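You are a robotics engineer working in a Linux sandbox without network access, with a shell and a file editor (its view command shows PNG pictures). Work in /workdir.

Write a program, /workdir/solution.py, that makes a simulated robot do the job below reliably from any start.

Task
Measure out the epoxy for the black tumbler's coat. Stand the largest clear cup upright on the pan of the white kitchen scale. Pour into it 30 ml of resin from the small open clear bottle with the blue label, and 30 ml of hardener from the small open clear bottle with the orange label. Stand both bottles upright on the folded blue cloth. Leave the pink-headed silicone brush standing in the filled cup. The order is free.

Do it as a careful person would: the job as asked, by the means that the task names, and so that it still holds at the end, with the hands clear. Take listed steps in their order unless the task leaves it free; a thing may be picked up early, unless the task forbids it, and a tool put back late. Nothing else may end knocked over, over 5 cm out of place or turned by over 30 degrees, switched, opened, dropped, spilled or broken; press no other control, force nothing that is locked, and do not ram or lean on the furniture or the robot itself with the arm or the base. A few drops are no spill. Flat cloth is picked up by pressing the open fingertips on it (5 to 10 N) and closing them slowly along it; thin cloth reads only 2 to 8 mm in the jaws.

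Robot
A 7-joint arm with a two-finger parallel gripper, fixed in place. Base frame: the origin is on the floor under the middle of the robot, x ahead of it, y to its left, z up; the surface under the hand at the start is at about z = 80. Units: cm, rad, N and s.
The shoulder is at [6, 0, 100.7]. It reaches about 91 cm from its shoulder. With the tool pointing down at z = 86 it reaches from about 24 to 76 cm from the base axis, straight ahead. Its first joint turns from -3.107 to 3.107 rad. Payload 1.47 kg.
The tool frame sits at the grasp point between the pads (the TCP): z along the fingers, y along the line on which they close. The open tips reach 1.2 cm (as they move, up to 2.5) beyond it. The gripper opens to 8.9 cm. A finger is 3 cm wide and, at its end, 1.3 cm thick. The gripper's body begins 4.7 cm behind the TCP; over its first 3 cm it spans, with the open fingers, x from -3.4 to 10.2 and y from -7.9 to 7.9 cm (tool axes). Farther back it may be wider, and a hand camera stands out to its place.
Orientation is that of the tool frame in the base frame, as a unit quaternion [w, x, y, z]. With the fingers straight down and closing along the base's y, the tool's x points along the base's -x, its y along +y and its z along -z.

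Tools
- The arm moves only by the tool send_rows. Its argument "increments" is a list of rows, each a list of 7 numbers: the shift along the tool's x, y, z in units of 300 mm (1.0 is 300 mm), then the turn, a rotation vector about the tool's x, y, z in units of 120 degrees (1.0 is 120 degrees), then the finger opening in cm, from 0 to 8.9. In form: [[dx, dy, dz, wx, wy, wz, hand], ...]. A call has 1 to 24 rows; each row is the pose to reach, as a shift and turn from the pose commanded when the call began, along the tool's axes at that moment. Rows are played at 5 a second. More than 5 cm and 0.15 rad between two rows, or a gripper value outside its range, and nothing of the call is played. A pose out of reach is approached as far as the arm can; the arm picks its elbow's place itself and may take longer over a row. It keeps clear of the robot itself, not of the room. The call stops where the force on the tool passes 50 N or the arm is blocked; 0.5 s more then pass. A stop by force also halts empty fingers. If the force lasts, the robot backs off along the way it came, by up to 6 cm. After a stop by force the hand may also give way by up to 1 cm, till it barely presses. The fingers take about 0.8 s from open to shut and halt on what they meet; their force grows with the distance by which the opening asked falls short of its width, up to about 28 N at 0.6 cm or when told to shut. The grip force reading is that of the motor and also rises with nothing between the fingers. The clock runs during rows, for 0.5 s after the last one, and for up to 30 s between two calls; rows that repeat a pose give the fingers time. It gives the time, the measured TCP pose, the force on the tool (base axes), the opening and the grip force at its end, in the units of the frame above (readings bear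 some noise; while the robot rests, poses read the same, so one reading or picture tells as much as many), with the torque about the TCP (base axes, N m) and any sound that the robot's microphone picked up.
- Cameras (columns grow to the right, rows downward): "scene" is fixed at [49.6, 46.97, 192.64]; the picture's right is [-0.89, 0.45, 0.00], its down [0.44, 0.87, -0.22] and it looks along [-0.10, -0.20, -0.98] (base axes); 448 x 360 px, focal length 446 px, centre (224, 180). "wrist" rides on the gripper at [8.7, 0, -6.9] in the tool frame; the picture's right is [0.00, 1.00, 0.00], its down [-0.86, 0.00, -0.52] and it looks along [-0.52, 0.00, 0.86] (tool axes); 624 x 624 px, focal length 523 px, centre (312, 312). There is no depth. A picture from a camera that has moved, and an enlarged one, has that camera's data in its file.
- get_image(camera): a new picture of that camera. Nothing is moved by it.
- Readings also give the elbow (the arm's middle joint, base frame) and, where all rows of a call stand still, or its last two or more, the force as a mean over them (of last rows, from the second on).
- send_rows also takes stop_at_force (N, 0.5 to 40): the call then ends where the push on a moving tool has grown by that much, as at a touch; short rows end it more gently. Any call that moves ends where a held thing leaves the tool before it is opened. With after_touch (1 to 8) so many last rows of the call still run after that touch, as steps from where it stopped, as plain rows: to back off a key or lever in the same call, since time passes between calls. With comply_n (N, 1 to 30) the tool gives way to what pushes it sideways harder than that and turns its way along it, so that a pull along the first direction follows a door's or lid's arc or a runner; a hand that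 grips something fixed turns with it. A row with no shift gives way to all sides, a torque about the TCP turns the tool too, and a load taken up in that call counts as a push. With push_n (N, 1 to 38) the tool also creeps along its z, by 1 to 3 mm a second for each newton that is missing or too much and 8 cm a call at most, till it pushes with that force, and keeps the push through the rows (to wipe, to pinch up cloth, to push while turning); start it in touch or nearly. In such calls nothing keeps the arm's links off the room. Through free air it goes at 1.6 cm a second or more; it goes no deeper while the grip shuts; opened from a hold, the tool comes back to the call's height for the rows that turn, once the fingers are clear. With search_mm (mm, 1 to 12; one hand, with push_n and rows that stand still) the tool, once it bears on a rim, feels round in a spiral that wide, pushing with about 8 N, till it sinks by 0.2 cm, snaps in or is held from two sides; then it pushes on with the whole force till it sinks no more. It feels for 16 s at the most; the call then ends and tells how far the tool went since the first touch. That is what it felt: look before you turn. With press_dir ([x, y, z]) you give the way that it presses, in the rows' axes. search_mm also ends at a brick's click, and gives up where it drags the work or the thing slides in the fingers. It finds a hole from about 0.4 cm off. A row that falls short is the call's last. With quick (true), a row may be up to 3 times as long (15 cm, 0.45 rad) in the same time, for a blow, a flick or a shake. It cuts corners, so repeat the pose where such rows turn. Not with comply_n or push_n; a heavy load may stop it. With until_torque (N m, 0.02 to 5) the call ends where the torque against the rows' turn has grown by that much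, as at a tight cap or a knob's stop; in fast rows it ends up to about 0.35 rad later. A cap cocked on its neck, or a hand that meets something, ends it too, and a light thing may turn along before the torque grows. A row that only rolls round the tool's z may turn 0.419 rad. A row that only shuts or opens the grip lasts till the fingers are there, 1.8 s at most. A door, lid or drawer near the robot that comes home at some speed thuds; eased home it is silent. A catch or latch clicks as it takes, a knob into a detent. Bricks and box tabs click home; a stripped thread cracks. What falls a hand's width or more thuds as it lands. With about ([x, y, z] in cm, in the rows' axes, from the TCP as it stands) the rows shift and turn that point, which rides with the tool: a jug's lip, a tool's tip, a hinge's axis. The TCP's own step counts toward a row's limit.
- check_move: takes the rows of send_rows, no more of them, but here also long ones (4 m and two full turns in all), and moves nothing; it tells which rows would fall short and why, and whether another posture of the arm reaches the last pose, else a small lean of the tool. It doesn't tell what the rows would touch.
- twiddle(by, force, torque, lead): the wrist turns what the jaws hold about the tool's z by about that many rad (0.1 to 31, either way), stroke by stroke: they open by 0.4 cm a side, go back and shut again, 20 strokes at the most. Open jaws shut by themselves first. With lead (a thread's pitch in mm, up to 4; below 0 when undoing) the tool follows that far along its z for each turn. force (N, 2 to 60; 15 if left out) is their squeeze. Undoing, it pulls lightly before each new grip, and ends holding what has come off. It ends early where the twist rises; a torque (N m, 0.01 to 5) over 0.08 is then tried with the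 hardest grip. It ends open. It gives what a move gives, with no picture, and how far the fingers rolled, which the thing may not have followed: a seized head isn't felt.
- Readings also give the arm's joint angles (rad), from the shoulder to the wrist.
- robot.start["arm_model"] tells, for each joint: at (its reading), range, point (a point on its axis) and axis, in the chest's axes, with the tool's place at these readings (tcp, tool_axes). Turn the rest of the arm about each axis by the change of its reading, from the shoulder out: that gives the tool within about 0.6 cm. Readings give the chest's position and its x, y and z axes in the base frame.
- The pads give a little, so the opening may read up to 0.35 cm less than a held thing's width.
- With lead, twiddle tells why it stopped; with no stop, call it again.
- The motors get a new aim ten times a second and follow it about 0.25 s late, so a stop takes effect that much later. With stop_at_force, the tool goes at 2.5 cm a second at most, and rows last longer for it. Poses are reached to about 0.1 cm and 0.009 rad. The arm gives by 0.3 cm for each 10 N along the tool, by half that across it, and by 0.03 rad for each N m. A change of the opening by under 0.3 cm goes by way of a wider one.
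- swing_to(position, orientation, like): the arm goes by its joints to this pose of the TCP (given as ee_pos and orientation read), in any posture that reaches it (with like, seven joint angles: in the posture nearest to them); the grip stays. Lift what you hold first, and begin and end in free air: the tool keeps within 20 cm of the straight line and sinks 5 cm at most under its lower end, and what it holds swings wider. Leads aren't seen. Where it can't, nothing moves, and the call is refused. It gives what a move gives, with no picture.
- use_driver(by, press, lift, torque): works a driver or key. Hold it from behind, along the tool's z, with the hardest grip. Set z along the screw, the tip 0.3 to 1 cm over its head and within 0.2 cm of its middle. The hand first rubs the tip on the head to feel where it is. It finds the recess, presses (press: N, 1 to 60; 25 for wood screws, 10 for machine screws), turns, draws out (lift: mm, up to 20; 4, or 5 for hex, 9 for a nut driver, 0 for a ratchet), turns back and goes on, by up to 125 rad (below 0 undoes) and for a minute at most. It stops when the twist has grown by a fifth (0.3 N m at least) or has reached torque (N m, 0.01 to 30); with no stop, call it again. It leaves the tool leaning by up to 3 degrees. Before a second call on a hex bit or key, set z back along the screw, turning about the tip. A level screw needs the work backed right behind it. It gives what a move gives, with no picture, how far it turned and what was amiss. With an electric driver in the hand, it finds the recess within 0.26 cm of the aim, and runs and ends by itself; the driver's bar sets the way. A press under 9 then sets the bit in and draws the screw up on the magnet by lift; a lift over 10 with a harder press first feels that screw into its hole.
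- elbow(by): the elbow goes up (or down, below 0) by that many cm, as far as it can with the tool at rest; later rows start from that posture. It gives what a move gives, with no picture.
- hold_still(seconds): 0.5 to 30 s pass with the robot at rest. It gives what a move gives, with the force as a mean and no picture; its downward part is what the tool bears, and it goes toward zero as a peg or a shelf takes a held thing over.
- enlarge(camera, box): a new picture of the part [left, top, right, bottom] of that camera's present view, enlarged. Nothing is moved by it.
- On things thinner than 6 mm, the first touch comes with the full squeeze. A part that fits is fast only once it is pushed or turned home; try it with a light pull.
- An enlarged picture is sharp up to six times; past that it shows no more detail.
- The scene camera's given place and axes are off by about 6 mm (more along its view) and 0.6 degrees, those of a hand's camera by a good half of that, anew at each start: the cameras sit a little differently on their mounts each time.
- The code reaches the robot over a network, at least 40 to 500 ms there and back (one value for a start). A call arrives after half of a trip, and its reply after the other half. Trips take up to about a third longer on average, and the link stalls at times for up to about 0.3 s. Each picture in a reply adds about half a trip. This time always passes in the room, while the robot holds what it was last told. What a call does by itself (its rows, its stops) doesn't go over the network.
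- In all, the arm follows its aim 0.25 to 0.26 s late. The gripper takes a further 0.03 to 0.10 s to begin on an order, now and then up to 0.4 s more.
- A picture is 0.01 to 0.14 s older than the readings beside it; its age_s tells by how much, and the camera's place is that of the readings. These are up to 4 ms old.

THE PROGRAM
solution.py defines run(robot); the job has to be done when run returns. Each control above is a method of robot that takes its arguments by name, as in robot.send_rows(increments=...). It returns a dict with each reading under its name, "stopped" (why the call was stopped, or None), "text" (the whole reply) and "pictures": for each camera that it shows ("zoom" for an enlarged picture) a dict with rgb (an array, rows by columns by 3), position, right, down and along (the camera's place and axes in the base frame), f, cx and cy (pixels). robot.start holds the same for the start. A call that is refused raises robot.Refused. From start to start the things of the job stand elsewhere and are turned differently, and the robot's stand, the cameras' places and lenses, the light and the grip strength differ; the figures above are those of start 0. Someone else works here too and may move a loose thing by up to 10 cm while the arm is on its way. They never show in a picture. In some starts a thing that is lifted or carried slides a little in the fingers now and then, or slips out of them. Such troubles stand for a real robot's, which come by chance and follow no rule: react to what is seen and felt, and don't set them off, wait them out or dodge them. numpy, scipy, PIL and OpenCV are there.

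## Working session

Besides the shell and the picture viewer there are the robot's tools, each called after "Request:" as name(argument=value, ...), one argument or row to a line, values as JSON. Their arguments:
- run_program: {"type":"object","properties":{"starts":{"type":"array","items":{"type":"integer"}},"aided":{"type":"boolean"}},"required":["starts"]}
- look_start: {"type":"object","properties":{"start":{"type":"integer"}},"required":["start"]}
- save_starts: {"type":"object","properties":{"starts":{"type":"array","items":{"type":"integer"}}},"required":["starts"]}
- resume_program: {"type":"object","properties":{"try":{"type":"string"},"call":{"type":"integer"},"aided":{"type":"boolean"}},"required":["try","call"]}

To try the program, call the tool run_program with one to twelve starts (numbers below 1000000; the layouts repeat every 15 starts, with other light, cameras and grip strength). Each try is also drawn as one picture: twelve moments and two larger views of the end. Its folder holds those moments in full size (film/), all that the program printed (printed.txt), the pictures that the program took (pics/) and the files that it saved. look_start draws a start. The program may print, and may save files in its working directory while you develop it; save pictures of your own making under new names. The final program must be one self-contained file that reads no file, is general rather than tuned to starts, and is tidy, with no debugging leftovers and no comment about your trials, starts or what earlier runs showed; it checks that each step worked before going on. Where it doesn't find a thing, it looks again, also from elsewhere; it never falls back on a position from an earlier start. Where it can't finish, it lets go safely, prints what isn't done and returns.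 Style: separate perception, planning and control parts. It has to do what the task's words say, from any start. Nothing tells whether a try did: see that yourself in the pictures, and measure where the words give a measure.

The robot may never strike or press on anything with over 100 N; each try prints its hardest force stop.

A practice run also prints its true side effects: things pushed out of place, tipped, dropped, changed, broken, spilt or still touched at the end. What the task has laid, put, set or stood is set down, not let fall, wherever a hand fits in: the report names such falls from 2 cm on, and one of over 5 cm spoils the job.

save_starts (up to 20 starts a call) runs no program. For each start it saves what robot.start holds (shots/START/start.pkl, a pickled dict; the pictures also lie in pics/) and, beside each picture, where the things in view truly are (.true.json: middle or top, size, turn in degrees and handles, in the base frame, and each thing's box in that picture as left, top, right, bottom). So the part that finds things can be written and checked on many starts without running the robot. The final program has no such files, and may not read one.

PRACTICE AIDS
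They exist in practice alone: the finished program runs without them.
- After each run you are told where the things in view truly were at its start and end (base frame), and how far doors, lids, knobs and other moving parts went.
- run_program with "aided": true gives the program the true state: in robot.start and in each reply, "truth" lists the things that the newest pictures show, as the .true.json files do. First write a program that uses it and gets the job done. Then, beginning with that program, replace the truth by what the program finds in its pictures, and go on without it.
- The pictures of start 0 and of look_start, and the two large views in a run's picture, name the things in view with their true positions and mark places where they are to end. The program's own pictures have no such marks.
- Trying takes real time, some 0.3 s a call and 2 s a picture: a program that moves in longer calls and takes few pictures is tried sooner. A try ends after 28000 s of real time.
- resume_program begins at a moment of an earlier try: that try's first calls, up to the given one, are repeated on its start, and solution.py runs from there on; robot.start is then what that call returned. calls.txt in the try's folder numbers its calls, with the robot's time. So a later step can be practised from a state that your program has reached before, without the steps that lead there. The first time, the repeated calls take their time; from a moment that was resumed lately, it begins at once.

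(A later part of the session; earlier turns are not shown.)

View /workdir/view/w.png

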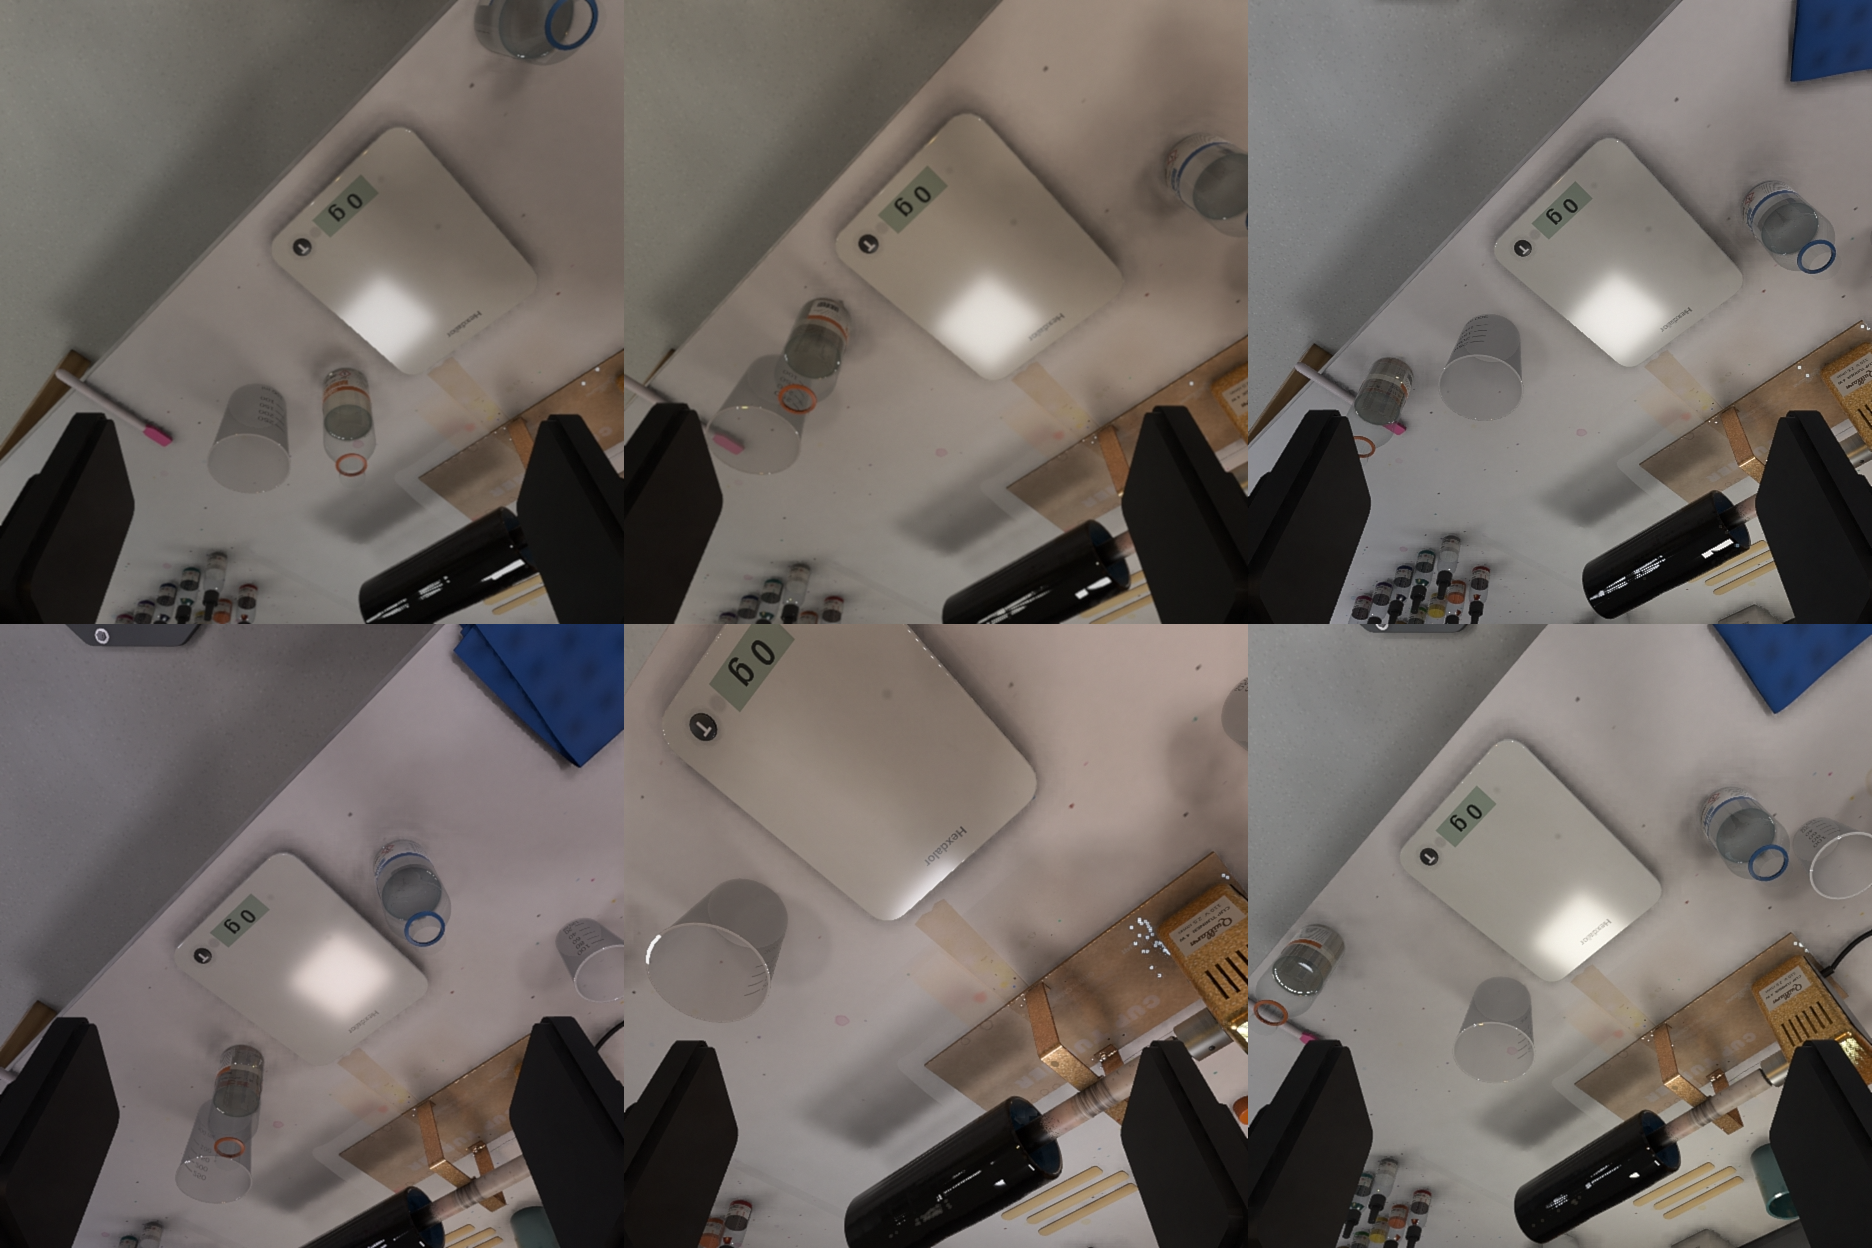

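```bash
mkdir -p /workdir/dev; cd /workdir; cat > dev/lib0.py <<'EOF'
import numpy as np, cv2, json
from scipy.spatial.transform import Rotation as Rot

def unit(v):
    v=np.asarray(v,float); return v/np.linalg.norm(v)
def q2R(q): return Rot.from_quat([q[1],q[2],q[3],q[0]]).as_matrix()
def R2q(R):
    x,y,z,w=Rot.from_matrix(R).as_quat(); return [float(w),float(x),float(y),float(z)]
def rotv(v): return Rot.from_rotvec(v).as_matrix()
def side_R(yaw,pitch):
    """tool z points to heading yaw and pitch below the horizon; camera on the upper side"""
    c,s=np.cos(yaw),np.sin(yaw)
    z=np.array([c*np.cos(pitch),s*np.cos(pitch),-np.sin(pitch)])
    x=np.array([c*np.sin(pitch),s*np.sin(pitch),np.cos(pitch)])
    return np.column_stack([x,np.cross(z,x),z])
class Arm:
    def __init__(s,robot):
        s.r=robot; s.last=robot.start; s.sync(); s.hand=8.9
    def sync(s):
        s.p=np.array(s.last['ee_pos'],float); s.R=q2R(s.last['orientation'])
    def rows(s,poses,hand=None,**kw):
        if hand is not None: s.hand=hand
        for i in range(0,len(poses),24):
            ch=poses[i:i+24]
            rows=[[*(s.R.T@(p-s.p)/30),*(Rot.from_matrix(s.R.T@R).as_rotvec()/np.radians(120)),s.hand] for p,R in ch]
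            s.last=s.r.send_rows(increments=[[float(v) for v in r] for r in rows],**kw)
            if s.last['stopped']:
                print('STOPPED',s.last['stopped']); s.sync(); return False
            s.p,s.R=ch[-1]
        e=np.linalg.norm(np.array(s.last['ee_pos'])-s.p); a=Rot.from_matrix(s.R.T@q2R(s.last['orientation'])).magnitude()
        if e>0.4 or a>0.03: print('ERR',e,a,s.last['text'])
        return True
    def line(s,p,R,step=4.0,ang=0.13,p0=None,R0=None):
        p0=s.p if p0 is None else p0; R0=s.R if R0 is None else R0
        p=np.array(p,float); rv=Rot.from_matrix(R0.T@R).as_rotvec()
        n=int(max(1,np.ceil(np.linalg.norm(p-p0)/step),np.ceil(np.linalg.norm(rv)/ang)))
        return [(p0+(p-p0)*k/n,R0@rotv(rv*k/n)) for k in range(1,n+1)]
    def go(s,p,R=None,hand=None,step=4.0,ang=0.13,**kw):
        return s.rows(s.line(p,s.R if R is None else R,step,ang),hand,**kw)
    def grip(s,w,n=2): return s.rows([(s.p,s.R)]*n,w)
    def swing(s,p,R,like=None):
        kw={} if like is None else {'like':[float(v) for v in like]}
        s.last=s.r.swing_to(position=[float(v) for v in p],orientation=R2q(R),**kw); s.sync()
        if s.last['stopped']: print('swing stopped',s.last['stopped'])
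def truth(rep,name):
    t=rep['truth']
    if isinstance(t,dict): t=t.get('things',t)
    for x in t:
        if x['name']==name: return x
def project(pic,P):
    d=np.asarray(P,float)-pic['position']; z=d@pic['along']
    return np.stack([pic['cx']+pic['f']*(d@pic['right'])/z,pic['cy']+pic['f']*(d@pic['down'])/z],-1)
EOF
cat > dev/e1.py <<'EOF'
def run(robot):
    a=Arm(robot)
    print(robot.start['truth'])
    T={n:np.array(truth(robot.start,n)['centre']) for n in('fast resin bottle','fast hardener bottle','large mixing cup','silicone brush')}
    r=robot.enlarge(camera='scene',box=[180,60,330,180]); print(r.keys(), r['text'], {k:(v if k!='rgb' else v.shape) for k,v in r['pictures']['zoom'].items()})
    r=robot.enlarge(camera='scene',box=[180,180,255,240]); print({k:(v if k!='rgb' else v.shape) for k,v in r['pictures']['zoom'].items()})
    r=robot.enlarge(camera='scene',box=[0,0,448,360]); print({k:(v if k!='rgb' else v.shape) for k,v in r['pictures']['zoom'].items()})
    a.go(a.p+[0,0,1]); print(a.last.keys(), a.last['text'], a.last['pictures'].keys())
    b=T['fast hardener bottle']
    for yaw in (25,):
        R=side_R(np.radians(yaw),np.radians(25))
        p=b-R[:,2]*9+[0,0,2]
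        a.swing(p+[0,0,14],R); print(a.last['text'])
        a.go(p); print(a.last['text'])
        r=robot.get_image(camera='wrist'); print(r['text'])
        r=robot.get_image(camera='scene')
        r=robot.enlarge(camera='wrist',box=[200,50,424,274])
    r=robot.check_move(increments=[[0,0,1,0,0,0,8.9],[0,0,3,0,0,0,8.9]]); print(r)
    r=robot.hold_still(seconds=2); print(r)
EOF
cat dev/lib0.py dev/e1.py > solution.py
```

```text
(no output)
```

Request:
run_program(
  starts=[0],
  aided=true,
)

```text
start 0: the program ran to its end; ended at 12 s after 11 calls; force stops 0; side effects: none; picture: runs/003_start0/film.png
truly, at the start (base frame, cm): large mixing cup middle [67.7, 19.2, 84.5], turned -126.0 degrees; kitchen scale pan top [50.1, 35.9, 81.8], turned -45.0 degrees; fast resin bottle middle [27.9, 40.7, 86.9], turned -146.0 degrees; folded cleaning cloth middle [21.0, 57.5, 81.0], turned -122.0 degrees; fast hardener bottle middle [64.3, 29.3, 86.9], turned -47.0 degrees; silicone brush middle [67.7, 2.7, 80.5], turned -45.0 degrees; big cup top [67.7, 19.2, 80.4], turned -126.0 degrees; kitchen scale tare button middle [46.6, 24.7, 81.9], slid to -0.0 (shut 0.0, open 0.2); kitchen scale middle [48.8, 34.6, 80.9], turned -45.0 degrees
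truly, at the end (base frame, cm): large mixing cup middle [67.7, 19.2, 84.5], turned -126.0 degrees; kitchen scale pan top [50.1, 35.9, 81.8], turned -45.0 degrees; fast resin bottle middle [27.9, 40.7, 86.9], turned -146.0 degrees; folded cleaning cloth middle [21.0, 57.5, 81.0], turned -122.0 degrees; fast hardener bottle middle [64.3, 29.3, 86.9], turned -47.0 degrees; silicone brush middle [67.7, 2.7, 80.5], turned -45.0 degrees; big cup top [67.7, 19.2, 80.4], turned -126.0 degrees; kitchen scale middle [48.8, 34.6, 80.9], turned -45.0 degrees; turner arm middle [78.1, 49.1, 89.6], turned 135.0 degrees; black tumbler middle [85.9, 41.3, 89.5], turned 135.0 degrees; cup turner middle [71.8, 55.4, 86.9], turned -45.0 degrees; parchment sheet middle [90.2, 39.2, 80.1]; mixing cup middle [45.6, 62.6, 83.3], turned -49.0 degrees; white ink bottle middle [96.3, 11.9, 84.3], turned -41.0 degrees
truly, parts that move: kitchen scale tare button slides from 0 (shut) to 2 (open) mm: -0 at the start, -0 to -0 on the way, -0 at the end
-0.49, 2.546, -0.044, -0.853, 0.19]\nelbow: [16.68, 9.57, 126.65]\nchest position: [0.01, -0.01, 100.7]\nchest axes: [[1.0, 0.0, 0.0], [0.0, 1.0, 0.0], [0.0, 0.0, 1.0]]', 'time_s': 11.4, 'ee_pos': [56.43, 25.63, 92.78], 'orientation': [-0.116, 0.822, 0.183, 0.526], 'wrist_force': [-0.8, 0.8, 0.2], 'mean force': [-0.13, 0.16, 0.13], 'ft_torque': [0.0, -0.01, 0.0], 'opening': 8.88, 'grip_force': 0.0, 'joint angles': [0.939, 0.349, -0.49, 2.546, -0.044, -0.853, 0.19], 'elbow': [16.68, 9.57, 126.65], 'chest position': [0.01, -0.01, 100.7], 'chest axes': [[1.0, 0.0, 0.0], [0.0, 1.0, 0.0], [0.0, 0.0, 1.0]], 'truth': [{'name': 'large mixing cup', 'centre': [67.7, 19.2, 84.5], 'size': [8.4, 8.2, 9.0], 'yaw': -126.0, 'tilt': 0, 'foot_top_z': [80.0, 89.0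]}, {'name': 'kitchen scale pan', 'top': [50.1, 35.9, 81.8], 'size': [14.6, 14.0], 'yaw': -45.0}, {'name': 'fast resin bottle', 'centre': [27.9, 40.7, 86.9], 'size': [5.2, 5.2, 13.8], 'yaw': -146.0, 'tilt': 0, 'foot_top_z': [80.0, 93.8]}, {'name': 'folded cleaning cloth', 'centre': [21.0, 57.5, 81.0], 'size': [16.1, 16.8, 2.0], 'yaw': -122.0, 'tilt': 0, 'foot_top_z': [79.9, 82.1]}, {'name': 'fast hardener bottle', 'centre': [64.3, 29.3, 86.9], 'size': [5.2, 5.2, 13.8], 'yaw': -47.0, 'tilt': 0, 'foot_top_z': [80.0, 93.8]}, {'name': 'silicone brush', 'centre': [67.7, 2.7, 80.5], 'size': [1.9, 1.1, 15.5], 'yaw': -45.0, 'tilt': 90, 'foot_top_z': [79.8, 81.2]}, {'name': 'big cup', 'top': [67.7, 19.2, 80.4], 'size': [4.7, 4.7], 'yaw': -126.0}, {'name': 'kitchen scale', 'centre': [48.8, 34.6, 80.9], 'size': [17.0, 22.0, 1.8], 'yaw': -45.0, 'tilt': 0, 'foot_top_z': [80.0, 81.8]}, {'name': 'turner arm', 'centre': [78.1, 49.1, 89.6], 'size': [6.5, 6.5, 33.4], 'yaw': 135.0, 'tilt': 90, 'foot_top_z': [86.3, 92.9]}, {'name': 'black tumbler', 'centre': [85.9, 41.3, 89.5], 'size': [7.5, 7.5, 21.7], 'yaw': 135.0, 'tilt': 90, 'foot_top_z': [85.7, 93.3]}, {'name': 'cup turner', 'centre': [71.8, 55.4, 86.9], 'size': [33.7, 12.3, 13.9], 'yaw': -45.0, 'tilt': 0, 'foot_top_z': [80.0, 93.8]}, {'name': 'parchment sheet', 'centre': [90.2, 39.2, 80.1], 'corners': [[114.7, 37.8, 80.5], [85.9, 63.3, 80.0], [65.7, 40.6, 80.0], [94.5, 15.0, 80.5]], 'top_z': 80.5}, {'name': 'mixing cup', 'centre': [45.6, 62.6, 83.3], 'size': [6.2, 6.0, 6.6], 'yaw': -49.0, 'tilt': 0, 'foot_top_z': [80.0, 86.6]}, {'name': 'white ink bottle', 'centre': [96.3, 11.9, 84.3], 'size': [2.9, 2.9, 8.6], 'yaw': -41.0, 'tilt': 0, 'foot_top_z': [80.0, 88.6]}], 'pictures': {}}
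```

```bash
cd /workdir; ls -R runs/003_start0; cat runs/003_start0/calls.txt | cut -c1-200; cut -c1-900 runs/003_start0/printed.txt | grep -v "^\[{"
```

```text
runs/003_start0:
calls.txt
film
film.png
pics
printed.txt
solution.py

runs/003_start0/film:
00_0s.png
01_0s.png
02_6s.png
03_6s.png
04_6s.png
05_6s.png
06_8s.png
07_8s.png
08_8s.png
09_8s.png
10_12s.png
11_12s.png

runs/003_start0/pics:
000_scene.json
000_scene.png
000_wrist.json
000_wrist.png
001_zoom.json
001_zoom.png
002_zoom.json
002_zoom.png
003_zoom.json
003_zoom.png
008_wrist.json
008_wrist.png
009_scene.json
009_scene.png
010_zoom.json
010_zoom.png
1 0.2 s enlarge
2 0.6 s enlarge
3 0.9 s enlarge
4 2.0 s send_rows
5 5.7 s swing_to
6 7.2 s send_rows
7 7.5 s get_image
8 7.9 s get_image
9 8.3 s enlarge
10 8.7 s check_move
11 11.4 s hold_still
dict_keys(['stopped', 'text', '2.99 times; it has an f, cx and cy of its own', 'truth', 'pictures']) 2.99 times; it has an f, cx and cy of its own {'position': array([ 49.6 ,  46.97, 192.64]), 'right': array([-0.8943,  0.4474,  0.    ]), 'down': array([ 0.4365,  0.8725, -0.2195]), 'along': array([-0.0982, -0.1963, -0.9756]), 'f': 1330.7, 'cx': 131.4, 'cy': 359.2, 'age_s': 0.04, 'rgb': (360, 448, 3)}
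{'position': array([ 49.6 ,  46.97, 192.64]), 'right': array([-0.8943,  0.4474,  0.    ]), 'down': array([ 0.4365,  0.8725, -0.2195]), 'along': array([-0.0982, -0.1963, -0.9756]), 'f': 2661.3, 'cx': 262.8, 'cy': 0.8, 'age_s': 0.076, 'rgb': (360, 448, 3)}
{'position': array([ 49.6 ,  46.97, 192.64]), 'right': array([-0.8943,  0.4474,  0.    ]), 'down': array([ 0.4365,  0.8725, -0.2195]), 'along': array([-0.0982, -0.1963, -0.9756]), 'f': 445.5, 'cx': 224.0, 'cy': 180.0, 'age_s': 0.065, 'rgb': (360, 448, 3)}
dict_keys(['stopped', 'text', 'time_s', 'ee_pos', 'orientation', 'wrist_force', 'ft_torque', 'opening', 'grip_force', 'joint angles', 'elbow', "joints allow a turn about the tool's z of", 'chest position', 'chest axes', 'truth', 'pictures']) time_s: 2.0
ee_pos: [35.58, 26.19, 120.82]
orientation: [0.0, 0.0, 1.0, 0.0]
wrist_force: [0.2, -0.4, 0.0]
ft_torque: [-0.02, 0.02, -0.01]
opening: 8.88
grip_force: 0.0
joint angles: [0.723, -0.171, 0.002, 1.522, 0.0, 1.791, -2.417]
elbow: [6.13, 0.08, 130.3]
joints allow a turn about the tool's z of: [5.585, -0.698]
chest position: [0.01, -0.01, 100.7]
chest axes: [[1.0, 0.0, 0.0], [0.0, 1.0, 0.0], [0.0, 0.0, 1.0]] dict_keys([])
time_s: 5.7
ee_pos: [56.91, 25.83, 106.66]
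orientation: [-0.116, 0.822, 0.183, 0.526]
wrist_force: [0.3, 0.6, -0.2]
ft_torque: [0.01, 0.02, 0.02]
opening: 8.88
grip_force: 0.0
joint angles: [1.045, -0.087, -0.464, 2.473, 0.375, -0.419, -0.321]
elbow: [9.03, 0.7, 130.3]
chest position: [0.01, -0.01, 100.7]
chest axes: [[1.0, 0.0, 0.0], [0.0, 1.0, 0.0], [0.0, 0.0, 1.0]]
ERR 0.5220808574322945 0.0027439267731127395 time_s: 7.2
ee_pos: [56.44, 25.63, 92.77]
orientation: [-0.116, 0.822, 0.182, 0.527]
wrist_force: [-1.3, -0.4, -0.3]
ft_torque: [0.02, 0.0, 0.0]
opening: 8.88
grip_force: 0.0
joint angles: [0.939, 0.351, -0.49, 2.546, -0.044, -0.857, 0.192]
elbow: [16.66, 10.14, 126.35]
joints allow a turn about the tool's z of: [5.236, -5.236]
chest position: [0.01, -0.01, 100.7]
chest axes: [[1.0, 0.0, 0.0], [0.0, 1.0, 0.0], [0.0, 0.0, 1.0]]
time_s: 7.2
ee_pos: [56.44, 25.63, 92.77]
orientation: [-0.116, 0.822, 0.182, 0.527]
wrist_force: [-1.3, -0.4, -0.3]
ft_torque: [0.02, 0.0, 0.0]
opening: 8.88
grip_force: 0.0
joint angles: [0.939, 0.351, -0.49, 2.546, -0.044, -0.857, 0.192]
elbow: [16.66, 10.14, 126.35]
joints allow a turn about the tool's z of: [5.236, -5.236]
chest position: [0.01, -0.01, 100.7]
chest axes: [[1.0, 0.0, 0.0], [0.0, 1.0, 0.0], [0.0, 0.0, 1.0]]
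taken
{'stopped': None, 'text': 'would fall short: row 2 (row 2: the arm is stretched; short by 56.2 cm and 0.0 rad; no clear posture reaches the last pose from here)', 'would fall short': 'row 2 (row 2: the arm is stretched; short by 56.2 cm and 0.0 rad; no clear posture reaches the last pose from here)', 'truth': [{'name': 'large mixing cup', 'centre': [67.7, 19.2, 84.5], 'size': [8.4, 8.2, 9.0], 'yaw': -126.0, 'tilt': 0, 'foot_top_z': [80.0, 89.0]}, {'name': 'kitchen scale pan', 'top': [50.1, 35.9, 81.8], 'size': [14.6, 14.0], 'yaw': -45.0}, {'name': 'fast resin bottle', 'centre': [27.9, 40.7, 86.9], 'size': [5.2, 5.2, 13.8], 'yaw': -146.0, 'tilt': 0, 'foot_top_z': [80.0, 93.8]}, {'name': 'folded cleaning cloth', 'centre': [21.0, 57.5, 81.0], 'size': [16.1, 16.8, 2.0], 'yaw': -122.0, 'tilt': 0, 'foot_top_z': [79.9, 82.1]}, {'name': 'fast hardener bottle', 'centre': [64.3, 29.3, 86.9], 'size
{'stopped': None, 'text': 'time_s: 11.4\nee_pos: [56.43, 25.63, 92.78]\norientation: [-0.116, 0.822, 0.183, 0.526]\nwrist_force: [-0.8, 0.8, 0.2]\nmean force: [-0.13, 0.16, 0.13]\nft_torque: [0.0, -0.01, 0.0]\nopening: 8.88\ngrip_force: 0.0\njoint angles: [0.939, 0.349, -0.49, 2.546, -0.044, -0.853, 0.19]\nelbow: [16.68, 9.57, 126.65]\nchest position: [0.01, -0.01, 100.7]\nchest axes: [[1.0, 0.0, 0.0], [0.0, 1.0, 0.0], [0.0, 0.0, 1.0]]', 'time_s': 11.4, 'ee_pos': [56.43, 25.63, 92.78], 'orientation': [-0.116, 0.822, 0.183, 0.526], 'wrist_force': [-0.8, 0.8, 0.2], 'mean force': [-0.13, 0.16, 0.13], 'ft_torque': [0.0, -0.01, 0.0], 'opening': 8.88, 'grip_force': 0.0, 'joint angles': [0.939, 0.349, -0.49, 2.546, -0.044, -0.853, 0.19], 'elbow': [16.68, 9.57, 126.65], 'chest position': [0.01, -0.01, 100.7], 'chest axes': [[1.0, 0.0, 0.0], [0.0, 1.0, 0.0], [0.0, 0.0, 1.0]], 'truth': [{'name':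 '
```

View /workdir/runs/003_start0/film.png

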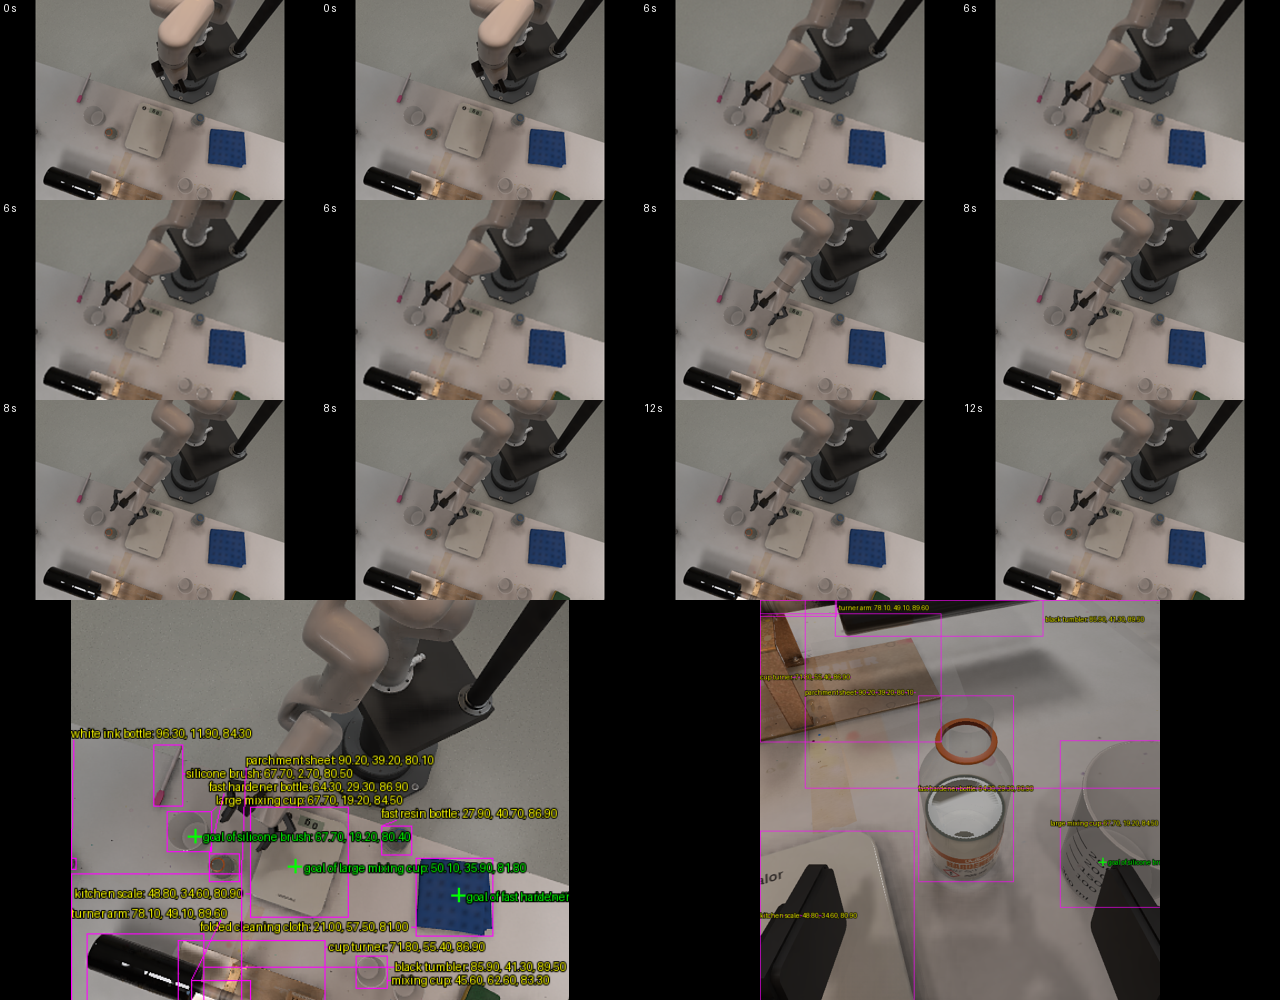

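```bash
cd /workdir/runs/003_start0/pics; python3 -c "
import cv2, numpy as np
a=[cv2.imread(f) for f in ('001_zoom.png','002_zoom.png','008_wrist.png','010_zoom.png','009_scene.png')]
print([x.shape for x in a])
a[0]=cv2.resize(a[0],(624,500));a[1]=cv2.resize(a[1],(624,500))
cv2.imwrite('/workdir/view/a.png',np.vstack([np.hstack(a[:2]),np.hstack(a[2:4])]))
"
```

```text
[(360, 448, 3), (360, 448, 3), (624, 624, 3), (624, 624, 3), (360, 448, 3)]
```

View /workdir/view/a.png

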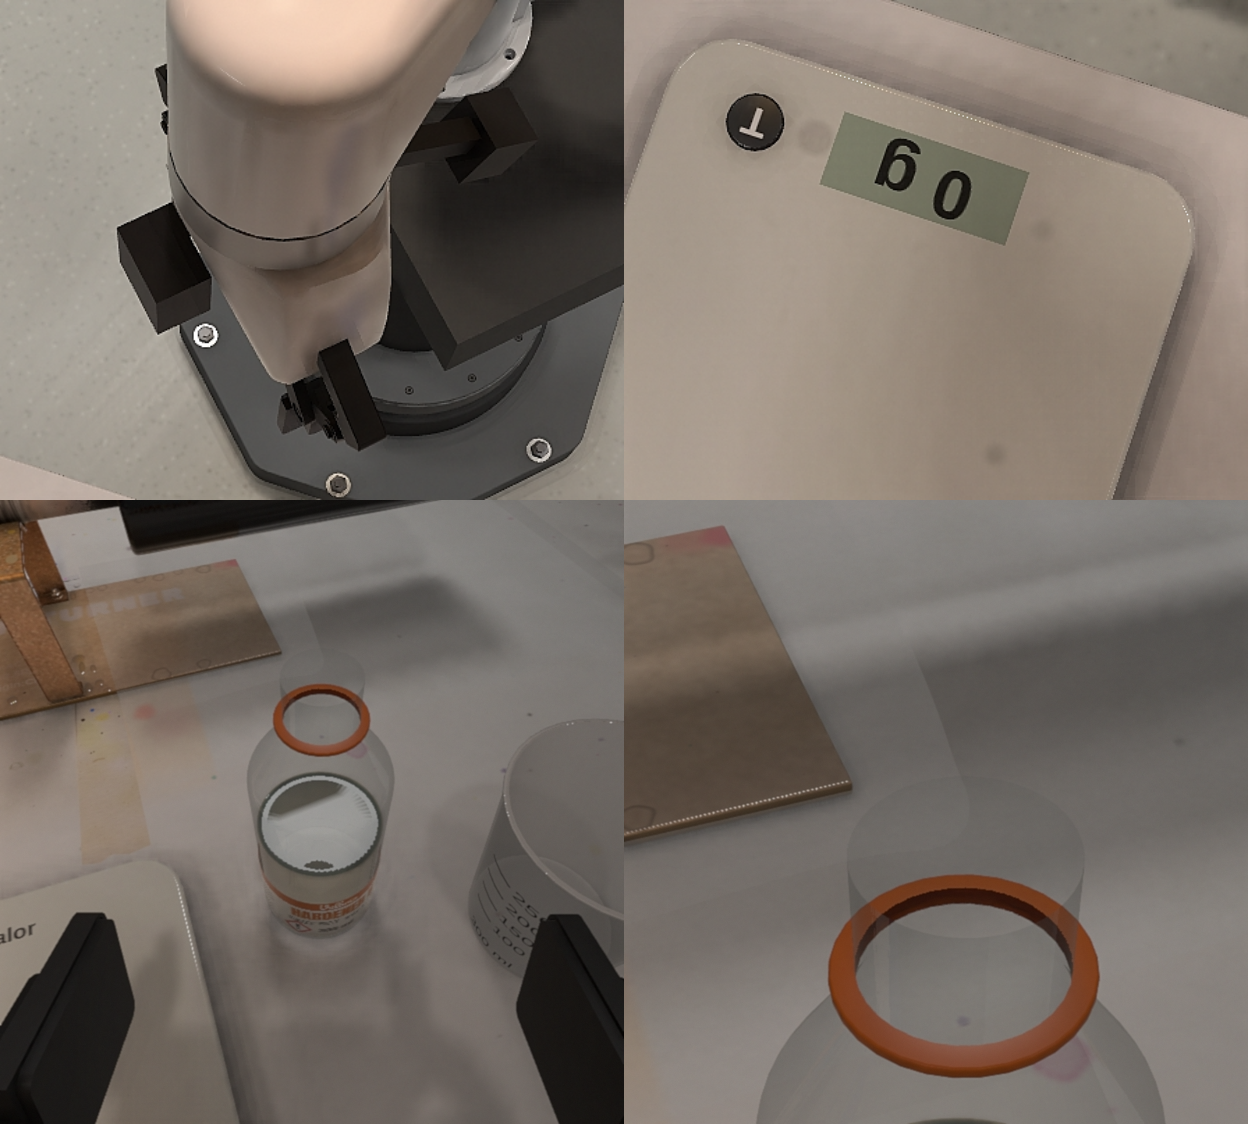

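```bash
cd /workdir; cat > dev/util.py <<'EOF'
import json, cv2, numpy as np, pickle, glob, os
def load(path):
    path=path.replace('.png','').replace('.json','')
    d=json.load(open(path+'.json'))
    for k in('position','right','down','along'): d[k]=np.array(d[k],float)
    d['rgb']=cv2.imread(path+'.png')[:,:,::-1].copy()
    return d
def save(name,rgb): cv2.imwrite('/workdir/view/'+name,np.ascontiguousarray(rgb[:,:,::-1]) if rgb.ndim==3 else rgb)
def tile(ims,n,size=None):
    if size: ims=[cv2.resize(i,size,interpolation=cv2.INTER_AREA) for i in ims]
    ims=list(ims)+[np.zeros_like(ims[0])]*(-len(ims)%n)
    return np.vstack([np.hstack(ims[i:i+n]) for i in range(0,len(ims),n)])
def proj(pic,P):
    d=np.asarray(P,float)-pic['position']; z=d@pic['along']
    return np.stack([pic['cx']+pic['f']*(d@pic['right'])/z,pic['cy']+pic['f']*(d@pic['down'])/z],-1)
def back(pic,u,v,z):
    d=pic['along']+pic['right']*(u-pic['cx'])/pic['f']+pic['down']*(v-pic['cy'])/pic['f']
    return pic['position']+d*(z-pic['position'][2])/d[2]
EOF
python3 -c "
import sys; sys.path.insert(0,'dev')
from util import *
p=load('runs/003_start0/pics/010_zoom')
print({k:v for k,v in p.items() if k!='rgb'})
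for z in (91.5,92,92.5):
    print(z,[back(p,u,v,z).round(2) for u,v in((205,472),(475,472),(341,375),(341,577))])
for z in (93.5,93.8,):
    print(z,[back(p,u,v,z).round(2) for u,v in((223,360),(460,360),(341,275),(341,437))])
p=load('runs/003_start0/pics/008_wrist')
for z in (86,86.5,87,87.5):
    print(z,[back(p,u,v,z).round(2) for u,v in((259,322),(383,322),(321,273),(321,372))])
d=pickle.load(open('shots/0/start.pkl','rb'))['arm_model']
for s in (1,4,5):
  print(pickle.load(open(f'shots/{s}/start.pkl','rb'))['arm_model'])
"
```

```text
{'position': array([ 53.99,  24.53, 103.55]), 'right': array([ 0.4234, -0.9059,  0.0023]), 'down': array([-0.7495, -0.3518, -0.5607]), 'along': array([ 0.5087,  0.2356, -0.828 ]), 'f': 1456.8, 'cx': 312.0, 'cy': 729.9, 'age_s': 0.048}
91.5 [array([64.08, 30.55, 91.5 ]), array([65.38, 27.78, 91.5 ]), array([66.19, 29.82, 91.5 ]), array([63.32, 28.52, 91.5 ])]
92 [array([63.66, 30.3 , 92.  ]), array([64.91, 27.65, 92.  ]), array([65.68, 29.6 , 92.  ]), array([62.94, 28.35, 92.  ])]
92.5 [array([63.24, 30.05, 92.5 ]), array([64.44, 27.51, 92.5 ]), array([65.17, 29.38, 92.5 ]), array([62.55, 28.19, 92.5 ])]
93.5 [array([63.85, 30.1 , 93.5 ]), array([64.87, 27.94, 93.5 ]), array([65.55, 29.57, 93.5 ]), array([63.37, 28.58, 93.5 ])]
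93.8 [array([63.56, 29.94, 93.8 ]), array([64.55, 27.84, 93.8 ]), array([65.21, 29.42, 93.8 ]), array([63.09, 28.46, 93.8 ])]
86 [array([63.43, 31.22, 86.  ]), array([65.53, 26.73, 86.  ]), array([66.74, 30.01, 86.  ]), array([62.44, 28.05, 86.  ])]
86.5 [array([63.16, 31.03, 86.5 ]), array([65.2 , 26.67, 86.5 ]), array([66.38, 29.85, 86.5 ]), array([62.2 , 27.95, 86.5 ])]
87 [array([62.89, 30.83, 87.  ]), array([64.87, 26.61, 87.  ]), array([66.01, 29.69, 87.  ]), array([61.96, 27.85, 87.  ])]
87.5 [array([62.62, 30.64, 87.5 ]), array([64.54, 26.54, 87.5 ]), array([65.65, 29.54, 87.5 ]), array([61.72, 27.75, 87.5 ])]
{'at': [1.06046, -0.22619, 0.01047, 1.81252, 0.00227, 1.55526, -2.07101], 'range': [[-3.05433, 3.05433], [-2.02458, 2.05949], [-3.05433, 3.05433], [-0.05236, 3.15905], [-3.05433, 3.05433], [-1.65806, 3.10669], [-3.05433, 3.05433]], 'point': [[6.0, 0.0, 0.0], [6.0, 0.0, 0.0], [2.79, -5.73, 28.55], [5.24, -1.24, 29.73], [21.71, 28.92, 36.95], [21.71, 28.92, 36.95], [25.36, 35.59, 27.25]], 'axis': [[0.0, 0.0, 1.0], [-0.8726, 0.4885, 0.0], [-0.1095, -0.1957, 0.9745], [-0.8775, 0.4796, -0.0023], [0.4796, 0.8774, -0.0155], [-0.8775, 0.4796, 0.0], [0.0, -0.0001, -1.0]], 'slides': [False, False, False, False, False, False, False], 'tcp': [25.36, 35.59, 12.27], 'tool_axes': [[-1.0, 0.0001, 0.0], [0.0001, 1.0, -0.0001], [0.0, -0.0001, -1.0]]}
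{'at': [1.20218, -0.54926, -0.52098, 1.98444, -0.26337, 1.6427, -2.41431], 'range': [[-3.05433, 3.05433], [-2.02458, 2.05949], [-3.05433, 3.05433], [-0.05236, 3.15905], [-3.05433, 3.05433], [-1.65806, 3.10669], [-3.05433, 3.05433]], 'point': [[6.0, 0.0, 0.0], [6.0, 0.0, 0.0], [0.49, -14.27, 24.99], [4.33, -11.59, 27.37], [30.78, 9.27, 37.29], [30.78, 9.27, 37.29], [36.45, 14.33, 27.59]], 'axis': [[0.0, 0.0, 1.0], [-0.9328, 0.3604, 0.0], [-0.1881, -0.4869, 0.8529], [-0.6561, 0.7085, 0.2598], [0.7448, 0.6634, 0.0717], [-0.6651, 0.7467, 0.0002], [-0.0002, 0.0, -1.0]], 'slides': [False, False, False, False, False, False, False], 'tcp': [36.45, 14.33, 12.61], 'tool_axes': [[-1.0, -0.0003, 0.0002], [-0.0003, 1.0, 0.0], [-0.0002, 0.0, -1.0]]}
{'at': [-0.61226, -0.4681, 0.05812, 1.92091, 0.02635, 1.68808, 2.58413], 'range': [[-3.05433, 3.05433], [-2.02458, 2.05949], [-3.05433, 3.05433], [-0.05236, 3.15905], [-3.05433, 3.05433], [-1.65806, 3.10669], [-3.05433, 3.05433]], 'point': [[6.0, 0.0, 0.0], [6.0, 0.0, 0.0], [-4.82, 7.6, 26.15], [-0.81, 5.16, 28.51], [27.39, -12.18, 40.21], [27.39, -12.18, 40.21], [33.85, -16.2, 30.51]], 'axis': [[0.0, 0.0, 1.0], [0.5747, 0.8184, 0.0], [-0.3692, 0.2593, 0.8925], [0.5312, 0.8468, -0.0262], [0.8429, -0.5252, 0.117], [0.5288, 0.8487, 0.0], [0.0, 0.0, -1.0]], 'slides': [False, False, False, False, False, False, False], 'tcp': [33.85, -16.2, 15.53], 'tool_axes': [[-1.0, -0.0003, 0.0], [-0.0003, 1.0, 0.0], [0.0, 0.0, -1.0]]}
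```

```bash
cd /workdir; cat > dev/kin.py <<'EOF'
import numpy as np
from scipy.spatial.transform import Rotation as Rot
class Kin:
    def __init__(s,start):
        m=start['arm_model']; A=np.array(start['chest axes'],float).T; o=np.array(start['chest position'],float)
        s.at=np.array(m['at']); s.rng=np.array(m['range'])
        s.pt=np.array(m['point'])@A.T+o; s.ax=np.array(m['axis'])@A.T; s.ax/=np.linalg.norm(s.ax,axis=1)[:,None]
        s.tcp=A@np.array(m['tcp'])+o; s.Rt=A@np.array(m['tool_axes']).T
        s.K=[np.array([[0,-a[2],a[1]],[a[2],0,-a[0]],[-a[1],a[0],0]]) for a in s.ax]
    def fk(s,q):
        R=np.eye(3); t=np.zeros(3); P=[];Ax=[]
        for i in range(7):
            P.append(R@s.pt[i]+t); Ax.append(R@s.ax[i])
            d=q[i]-s.at[i]; Ri=np.eye(3)+np.sin(d)*s.K[i]+(1-np.cos(d))*s.K[i]@s.K[i]
            t=t+R@(s.pt[i]-Ri@s.pt[i]); R=R@Ri
        return R@s.tcp+t,R@s.Rt,np.array(P),np.array(Ax)
    def ik(s,p,R,q,n=60,w=0.3):
        q=np.array(q,float)
        for i in range(n):
            pp,RR,P,Ax=s.fk(q)
            e=np.r_[(p-pp)/30,Rot.from_matrix(R@RR.T).as_rotvec()]
            J=np.vstack([np.cross(Ax,pp-P).T/30,Ax.T])
            Ji=J.T@np.linalg.inv(J@J.T+1e-3*np.eye(6))
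            g=np.zeros(7); g[2]=-w*q[2]
            dq=Ji@e+(np.eye(7)-Ji@J)@g*(i<n-8)
            dq*=min(1,0.4/max(abs(dq).max(),1e-9))
            q=np.clip(q+dq,s.rng[:,0],s.rng[:,1])
        return q,np.linalg.norm(e)
EOF
python3 -c "
import sys; sys.path.insert(0,'dev')
from util import *; from kin import *; from lib0 import *
np.set_printoptions(precision=2,suppress=True,linewidth=150)
k=Kin(pickle.load(open('shots/0/start.pkl','rb')))
print(k.fk([0.939, 0.351, -0.49, 2.546, -0.044, -0.857, 0.192])[0], k.fk([1.045, -0.087, -0.464, 2.473, 0.375, -0.419, -0.321])[0])
for r in (39,47,57,66,72):
  for off in (20,35,50,70,90):
    p=np.array([6+r,0,87.5]); q=np.array([0,0,0,1.6,0,1.6,0.])
    for pit in (90,75,60,45,30):
        R=side_R(np.radians(off),np.radians(pit)); q,e=k.ik(p,R,q)
    P=k.fk(q)[2]
    print(r,off,q,'%.3f'%e,'wrist',P[4],'elbow',P[3])
"
```

```text
[56.45 25.63 92.76] [ 56.92  25.8  106.62]
39 20 [-0.14 -0.32 -0.    2.88  2.31  0.58 -2.66] 0.000 wrist [ 26.88  -2.85 105.68] elbow [  1.95   0.55 130.18]
39 35 [-0.31 -0.24 -0.    2.83  1.84  0.8  -2.52] 0.000 wrist [ 27.5   -6.87 105.2 ] elbow [  4.19   0.57 130.4 ]
39 50 [-0.44 -0.12 -0.    2.71  1.49  1.   -2.5 ] 0.000 wrist [ 29.75 -11.12 105.13] elbow [  7.67  -0.79 130.41]
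39 70 [-0.5   0.07 -0.    2.49  1.15  1.22 -2.52] 0.000 wrist [ 34.61 -15.67 105.21] elbow [ 12.41  -3.51 129.55]
39 90 [-0.48  0.25 -0.    2.24  0.89  1.42 -2.56] 0.000 wrist [ 40.85 -18.19 105.36] elbow [ 16.91  -5.69 127.81]
47 20 [-0.1  -0.05 -0.    2.61  2.36  0.57 -2.68] 0.000 wrist [ 34.96  -2.97 105.74] elbow [  9.9   -0.41 130.2 ]
47 35 [-0.23  0.   -0.    2.57  1.9   0.75 -2.52] 0.000 wrist [ 35.47  -6.85 105.18] elbow [ 11.24  -1.22 129.97]
47 50 [-0.34  0.1  -0.    2.46  1.55  0.94 -2.46] 0.000 wrist [ 37.47 -11.03 104.94] elbow [ 13.64  -2.68 129.34]
47 70 [-0.41  0.26 -0.    2.24  1.19  1.19 -2.44] 0.000 wrist [ 42.09 -15.68 104.88] elbow [ 17.57  -5.03 127.66]
47 90 [-0.41  0.44  0.    1.96  0.93  1.44 -2.47] 0.000 wrist [ 48.25 -18.41 104.98] elbow [ 21.79  -6.88 124.98]
57 20 [-0.07  0.23 -0.    2.26  2.32  0.5  -2.6 ] 0.000 wrist [ 44.66  -2.54 105.5 ] elbow [ 17.77  -0.78 128.03]
57 35 [-0.17  0.27  0.    2.23  1.88  0.69 -2.42] 0.000 wrist [ 44.97  -6.52 104.8 ] elbow [ 18.61  -2.11 127.58]
57 50 [-0.26  0.35  0.    2.13  1.54  0.9  -2.34] 0.000 wrist [ 46.8  -10.84 104.44] elbow [ 20.38  -3.82 126.48]
57 70 [-0.33  0.5   0.    1.88  1.2   1.19 -2.31] 0.000 wrist [ 51.28 -15.76 104.27] elbow [ 23.72  -6.17 123.81]
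57 90 [-0.35  0.71  0.    1.53  0.95  1.49 -2.31] 0.000 wrist [ 57.4  -18.81 104.29] elbow [ 27.67  -7.93 119.51]
66 20 [-0.04  0.47  0.    1.92  2.21  0.42 -2.45] 0.000 wrist [ 53.01  -1.75 104.91] elbow [ 23.87  -0.67 124.49]
66 35 [-0.13  0.5   0.    1.9   1.79  0.64 -2.27] 0.000 wrist [ 53.16  -6.09 104.08] elbow [ 24.44  -2.39 123.95]
66 50 [-0.22  0.58  0.    1.78  1.48  0.88 -2.19] 0.000 wrist [ 54.95 -10.71 103.67] elbow [ 25.92  -4.36 122.39]
66 70 [-0.29  0.76  0.    1.48  1.17  1.22 -2.15] 0.000 wrist [ 59.4  -15.96 103.42] elbow [ 28.96  -6.86 118.37]
66 90 [-0.32  1.06  0.    0.94  0.97  1.61 -2.1 ] 0.000 wrist [ 65.43 -19.46 103.15] elbow [ 32.77  -8.77 110.36]
72 20 [-0.02  0.63  0.    1.67  2.06  0.36 -2.28] 0.000 wrist [ 58.27  -1.04 104.13] elbow [ 27.58  -0.43 121.2 ]
72 35 [-0.11  0.66  0.    1.64  1.69  0.61 -2.13] 0.000 wrist [ 58.43  -5.82 103.31] elbow [ 28.03  -2.45 120.57]
72 50 [-0.19  0.75  0.    1.5   1.41  0.88 -2.06] 0.000 wrist [ 60.26 -10.69 102.92] elbow [ 29.39  -4.61 118.53]
72 70 [-0.32  2.06  0.   -0.05  1.09  1.8  -1.12] 1.318 wrist [ 60.8  -18.19  74.86] elbow [28.23 -7.35 82.31]
72 90 [-0.41  1.45  0.71  0.36  0.29  1.63 -1.78] 0.120 wrist [ 67.83 -19.66 100.96] elbow [ 34.51  -8.58 100.27]
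```

```bash
cd /workdir; cat >> dev/lib0.py <<'EOF'
np.set_printoptions(precision=2,suppress=True,linewidth=150)
def st(a,tag=''):
    l=a.last; print(tag,'t',l['time_s'],'p',l['ee_pos'],'err',np.array(l['ee_pos'])-a.p,'open',l['opening'],'gf',l['grip_force'],'F',l['wrist_force'],'q',l['joint angles'],l['stopped'] or '', l.get('sound',''))
def az(p): return np.arctan2(p[1],p[0]-6)
def yawgo(a,p,yaw,pitch):
    return a.go(p,side_R(yaw,pitch))
D=np.radians
def cup_to_scale(robot,a):
    cup=np.array(truth(robot.start,'large mixing cup')['centre']); pan=np.array(truth(robot.start,'kitchen scale pan')['top'])
    yaw=az(cup)
    R=side_R(yaw,D(90)); u=R[:,1]   # y: to the right of heading
    Rt=R@rotv([D(5),0,0])
    if Rt[:,2]@u>0: Rt=R@rotv([-D(5),0,0])
    g=cup+u*3.9; g[2]=88.6
    a.swing([g[0],g[1],108],Rt,like=[yaw,0.3,0,1.5,0,1.3,0]); st(a,'above')
    a.go(g+[0,0,6],hand=4.0); st(a); robot.get_image(camera='wrist')
    a.go(g,step=1.5); st(a)
    a.grip(0.0); st(a,'grip'); robot.get_image(camera='wrist')
    a.go(g+[0,0,17],step=2); st(a,'lift'); r=robot.get_image(camera='wrist'); print(truth(r,'large mixing cup'))
    t=pan+u*3.9; t[2]=88.6+1.8
    a.go(t+[0,0,15]); a.go(t+[0,0,1],step=2.5); st(a)
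    a.go(t-[0,0,0.7],step=0.3,stop_at_force=3); st(a,'down')
    a.grip(4.0); a.go(a.p+[0,0,10]); st(a); r=robot.get_image(camera='wrist'); print(truth(r,'large mixing cup'))
    return pan
EOF
cat > dev/e2.py <<'EOF'
def run(robot):
    a=Arm(robot)
    pan=cup_to_scale(robot,a)
    b=np.array(truth(robot.start,'fast resin bottle')['centre']); b[2]=87.5
    yaw=az(b)-D(55); P=D(30)
    R=side_R(yaw,P)
    a.go(a.p+[0,0,8],hand=8.9)
    pre=b-R[:,2]*9
    a.go([pre[0],pre[1],108],side_R(yaw,D(80))); st(a)
    a.go(pre+[0,0,8],R); st(a)
    a.go(pre); st(a,'pre'); robot.get_image(camera='wrist')
    a.go(b,step=1.5); st(a); robot.get_image(camera='wrist')
    a.grip(0); st(a,'grip'); robot.get_image(camera='wrist')
    a.go(b+[0,0,13],step=1.5); st(a,'lift'); r=robot.get_image(camera='wrist'); print(truth(r,'fast resin bottle'))
    # lip in tool frame
    lipT=R.T@(np.array([0,0,6.3])+1.17*np.array([np.cos(yaw),np.sin(yaw),0]))
    h=D(45)-D(32); hd=np.array([np.cos(h),np.sin(h),0])
    def pose(th):
        Rr=side_R(h,P+D(th)); z=np.interp(th,[0,30,50,65,78,90],[106,104,98.5,95.5,93.8,93.4])
        lip=pan-hd*1.5; lip[2]=z
        return lip-Rr@lipT,Rr
    a.go(*pose(0),step=2.5); st(a,'over')
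    a.rows([pose(t) for t in np.arange(3,61,3)]); st(a,'60'); robot.get_image(camera='wrist')
    prev=60
    for th in (66,70,73,76,78,80,82,84):
        a.rows([pose(t) for t in np.linspace(prev,th,4)[1:]]+[pose(th)]*8); prev=th; st(a,th)
        r=robot.get_image(camera='wrist'); 
    print(r['truth'])
    a.rows([pose(t) for t in np.arange(81,-1,-3.)]); st(a,'up'); robot.get_image(camera='wrist')
    robot.get_image(camera='scene')
EOF
cat dev/lib0.py dev/e2.py > solution.py
```

```text
(no output)
```

Request:
run_program(
  starts=[0],
  aided=true,
)

```text
start 0: the program crashed; ended at 0 s after 1 calls; force stops 0; side effects: none; picture: runs/004_start0/film.png
truly, at the start (base frame, cm): large mixing cup middle [67.7, 19.2, 84.5], turned -126.0 degrees; kitchen scale pan top [50.1, 35.9, 81.8], turned -45.0 degrees; fast resin bottle middle [27.9, 40.7, 86.9], turned -146.0 degrees; folded cleaning cloth middle [21.0, 57.5, 81.0], turned -122.0 degrees; fast hardener bottle middle [64.3, 29.3, 86.9], turned -47.0 degrees; silicone brush middle [67.7, 2.7, 80.5], turned -45.0 degrees; big cup top [67.7, 19.2, 80.4], turned -126.0 degrees; kitchen scale tare button middle [46.6, 24.7, 81.9], slid to -0.0 (shut 0.0, open 0.2); kitchen scale middle [48.8, 34.6, 80.9], turned -45.0 degrees
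truly, at the end (base frame, cm): large mixing cup middle [67.7, 19.2, 84.5], turned -126.0 degrees; kitchen scale pan top [50.1, 35.9, 81.8], turned -45.0 degrees; fast resin bottle middle [27.9, 40.7, 86.9], turned -146.0 degrees; folded cleaning cloth middle [21.0, 57.5, 81.0], turned -122.0 degrees; fast hardener bottle middle [64.3, 29.3, 86.9], turned -47.0 degrees; silicone brush middle [67.7, 2.7, 80.5], turned -45.0 degrees; big cup top [67.7, 19.2, 80.4], turned -126.0 degrees; kitchen scale tare button middle [46.6, 24.7, 81.9], slid to -0.0 (shut 0.0, open 0.2); kitchen scale middle [48.8, 34.6, 80.9], turned -45.0 degrees
truly, parts that move: kitchen scale tare button slides from 0 (shut) to 2 (open) mm: -0 at the start, -0 to -0 on the way, -0 at the end
Traceback (most recent call last):
  File "solution.py", line 79, in run
    pan=cup_to_scale(robot,a)
  File "solution.py", line 67, in cup_to_scale
    a.swing([g[0],g[1],108],Rt,like=[yaw,0.3,0,1.5,0,1.3,0]); st(a,'above')
    ~~~~~~~^^^^^^^^^^^^^^^^^^^^^^^^^^^^^^^^^^^^^^^^^^^^^^^^^
  File "solution.py", line 43, in swing
    s.last=s.r.swing_to(position=[float(v) for v in p],orientation=R2q(R),**kw); s.sync()
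           ~~~~~~~~~~~~^^^^^^^^^^^^^^^^^^^^^^^^^^^^^^^^^^^^^^^^^^^^^^^^^^^^^^^^
Refused: it found no way there; nothing moved
```

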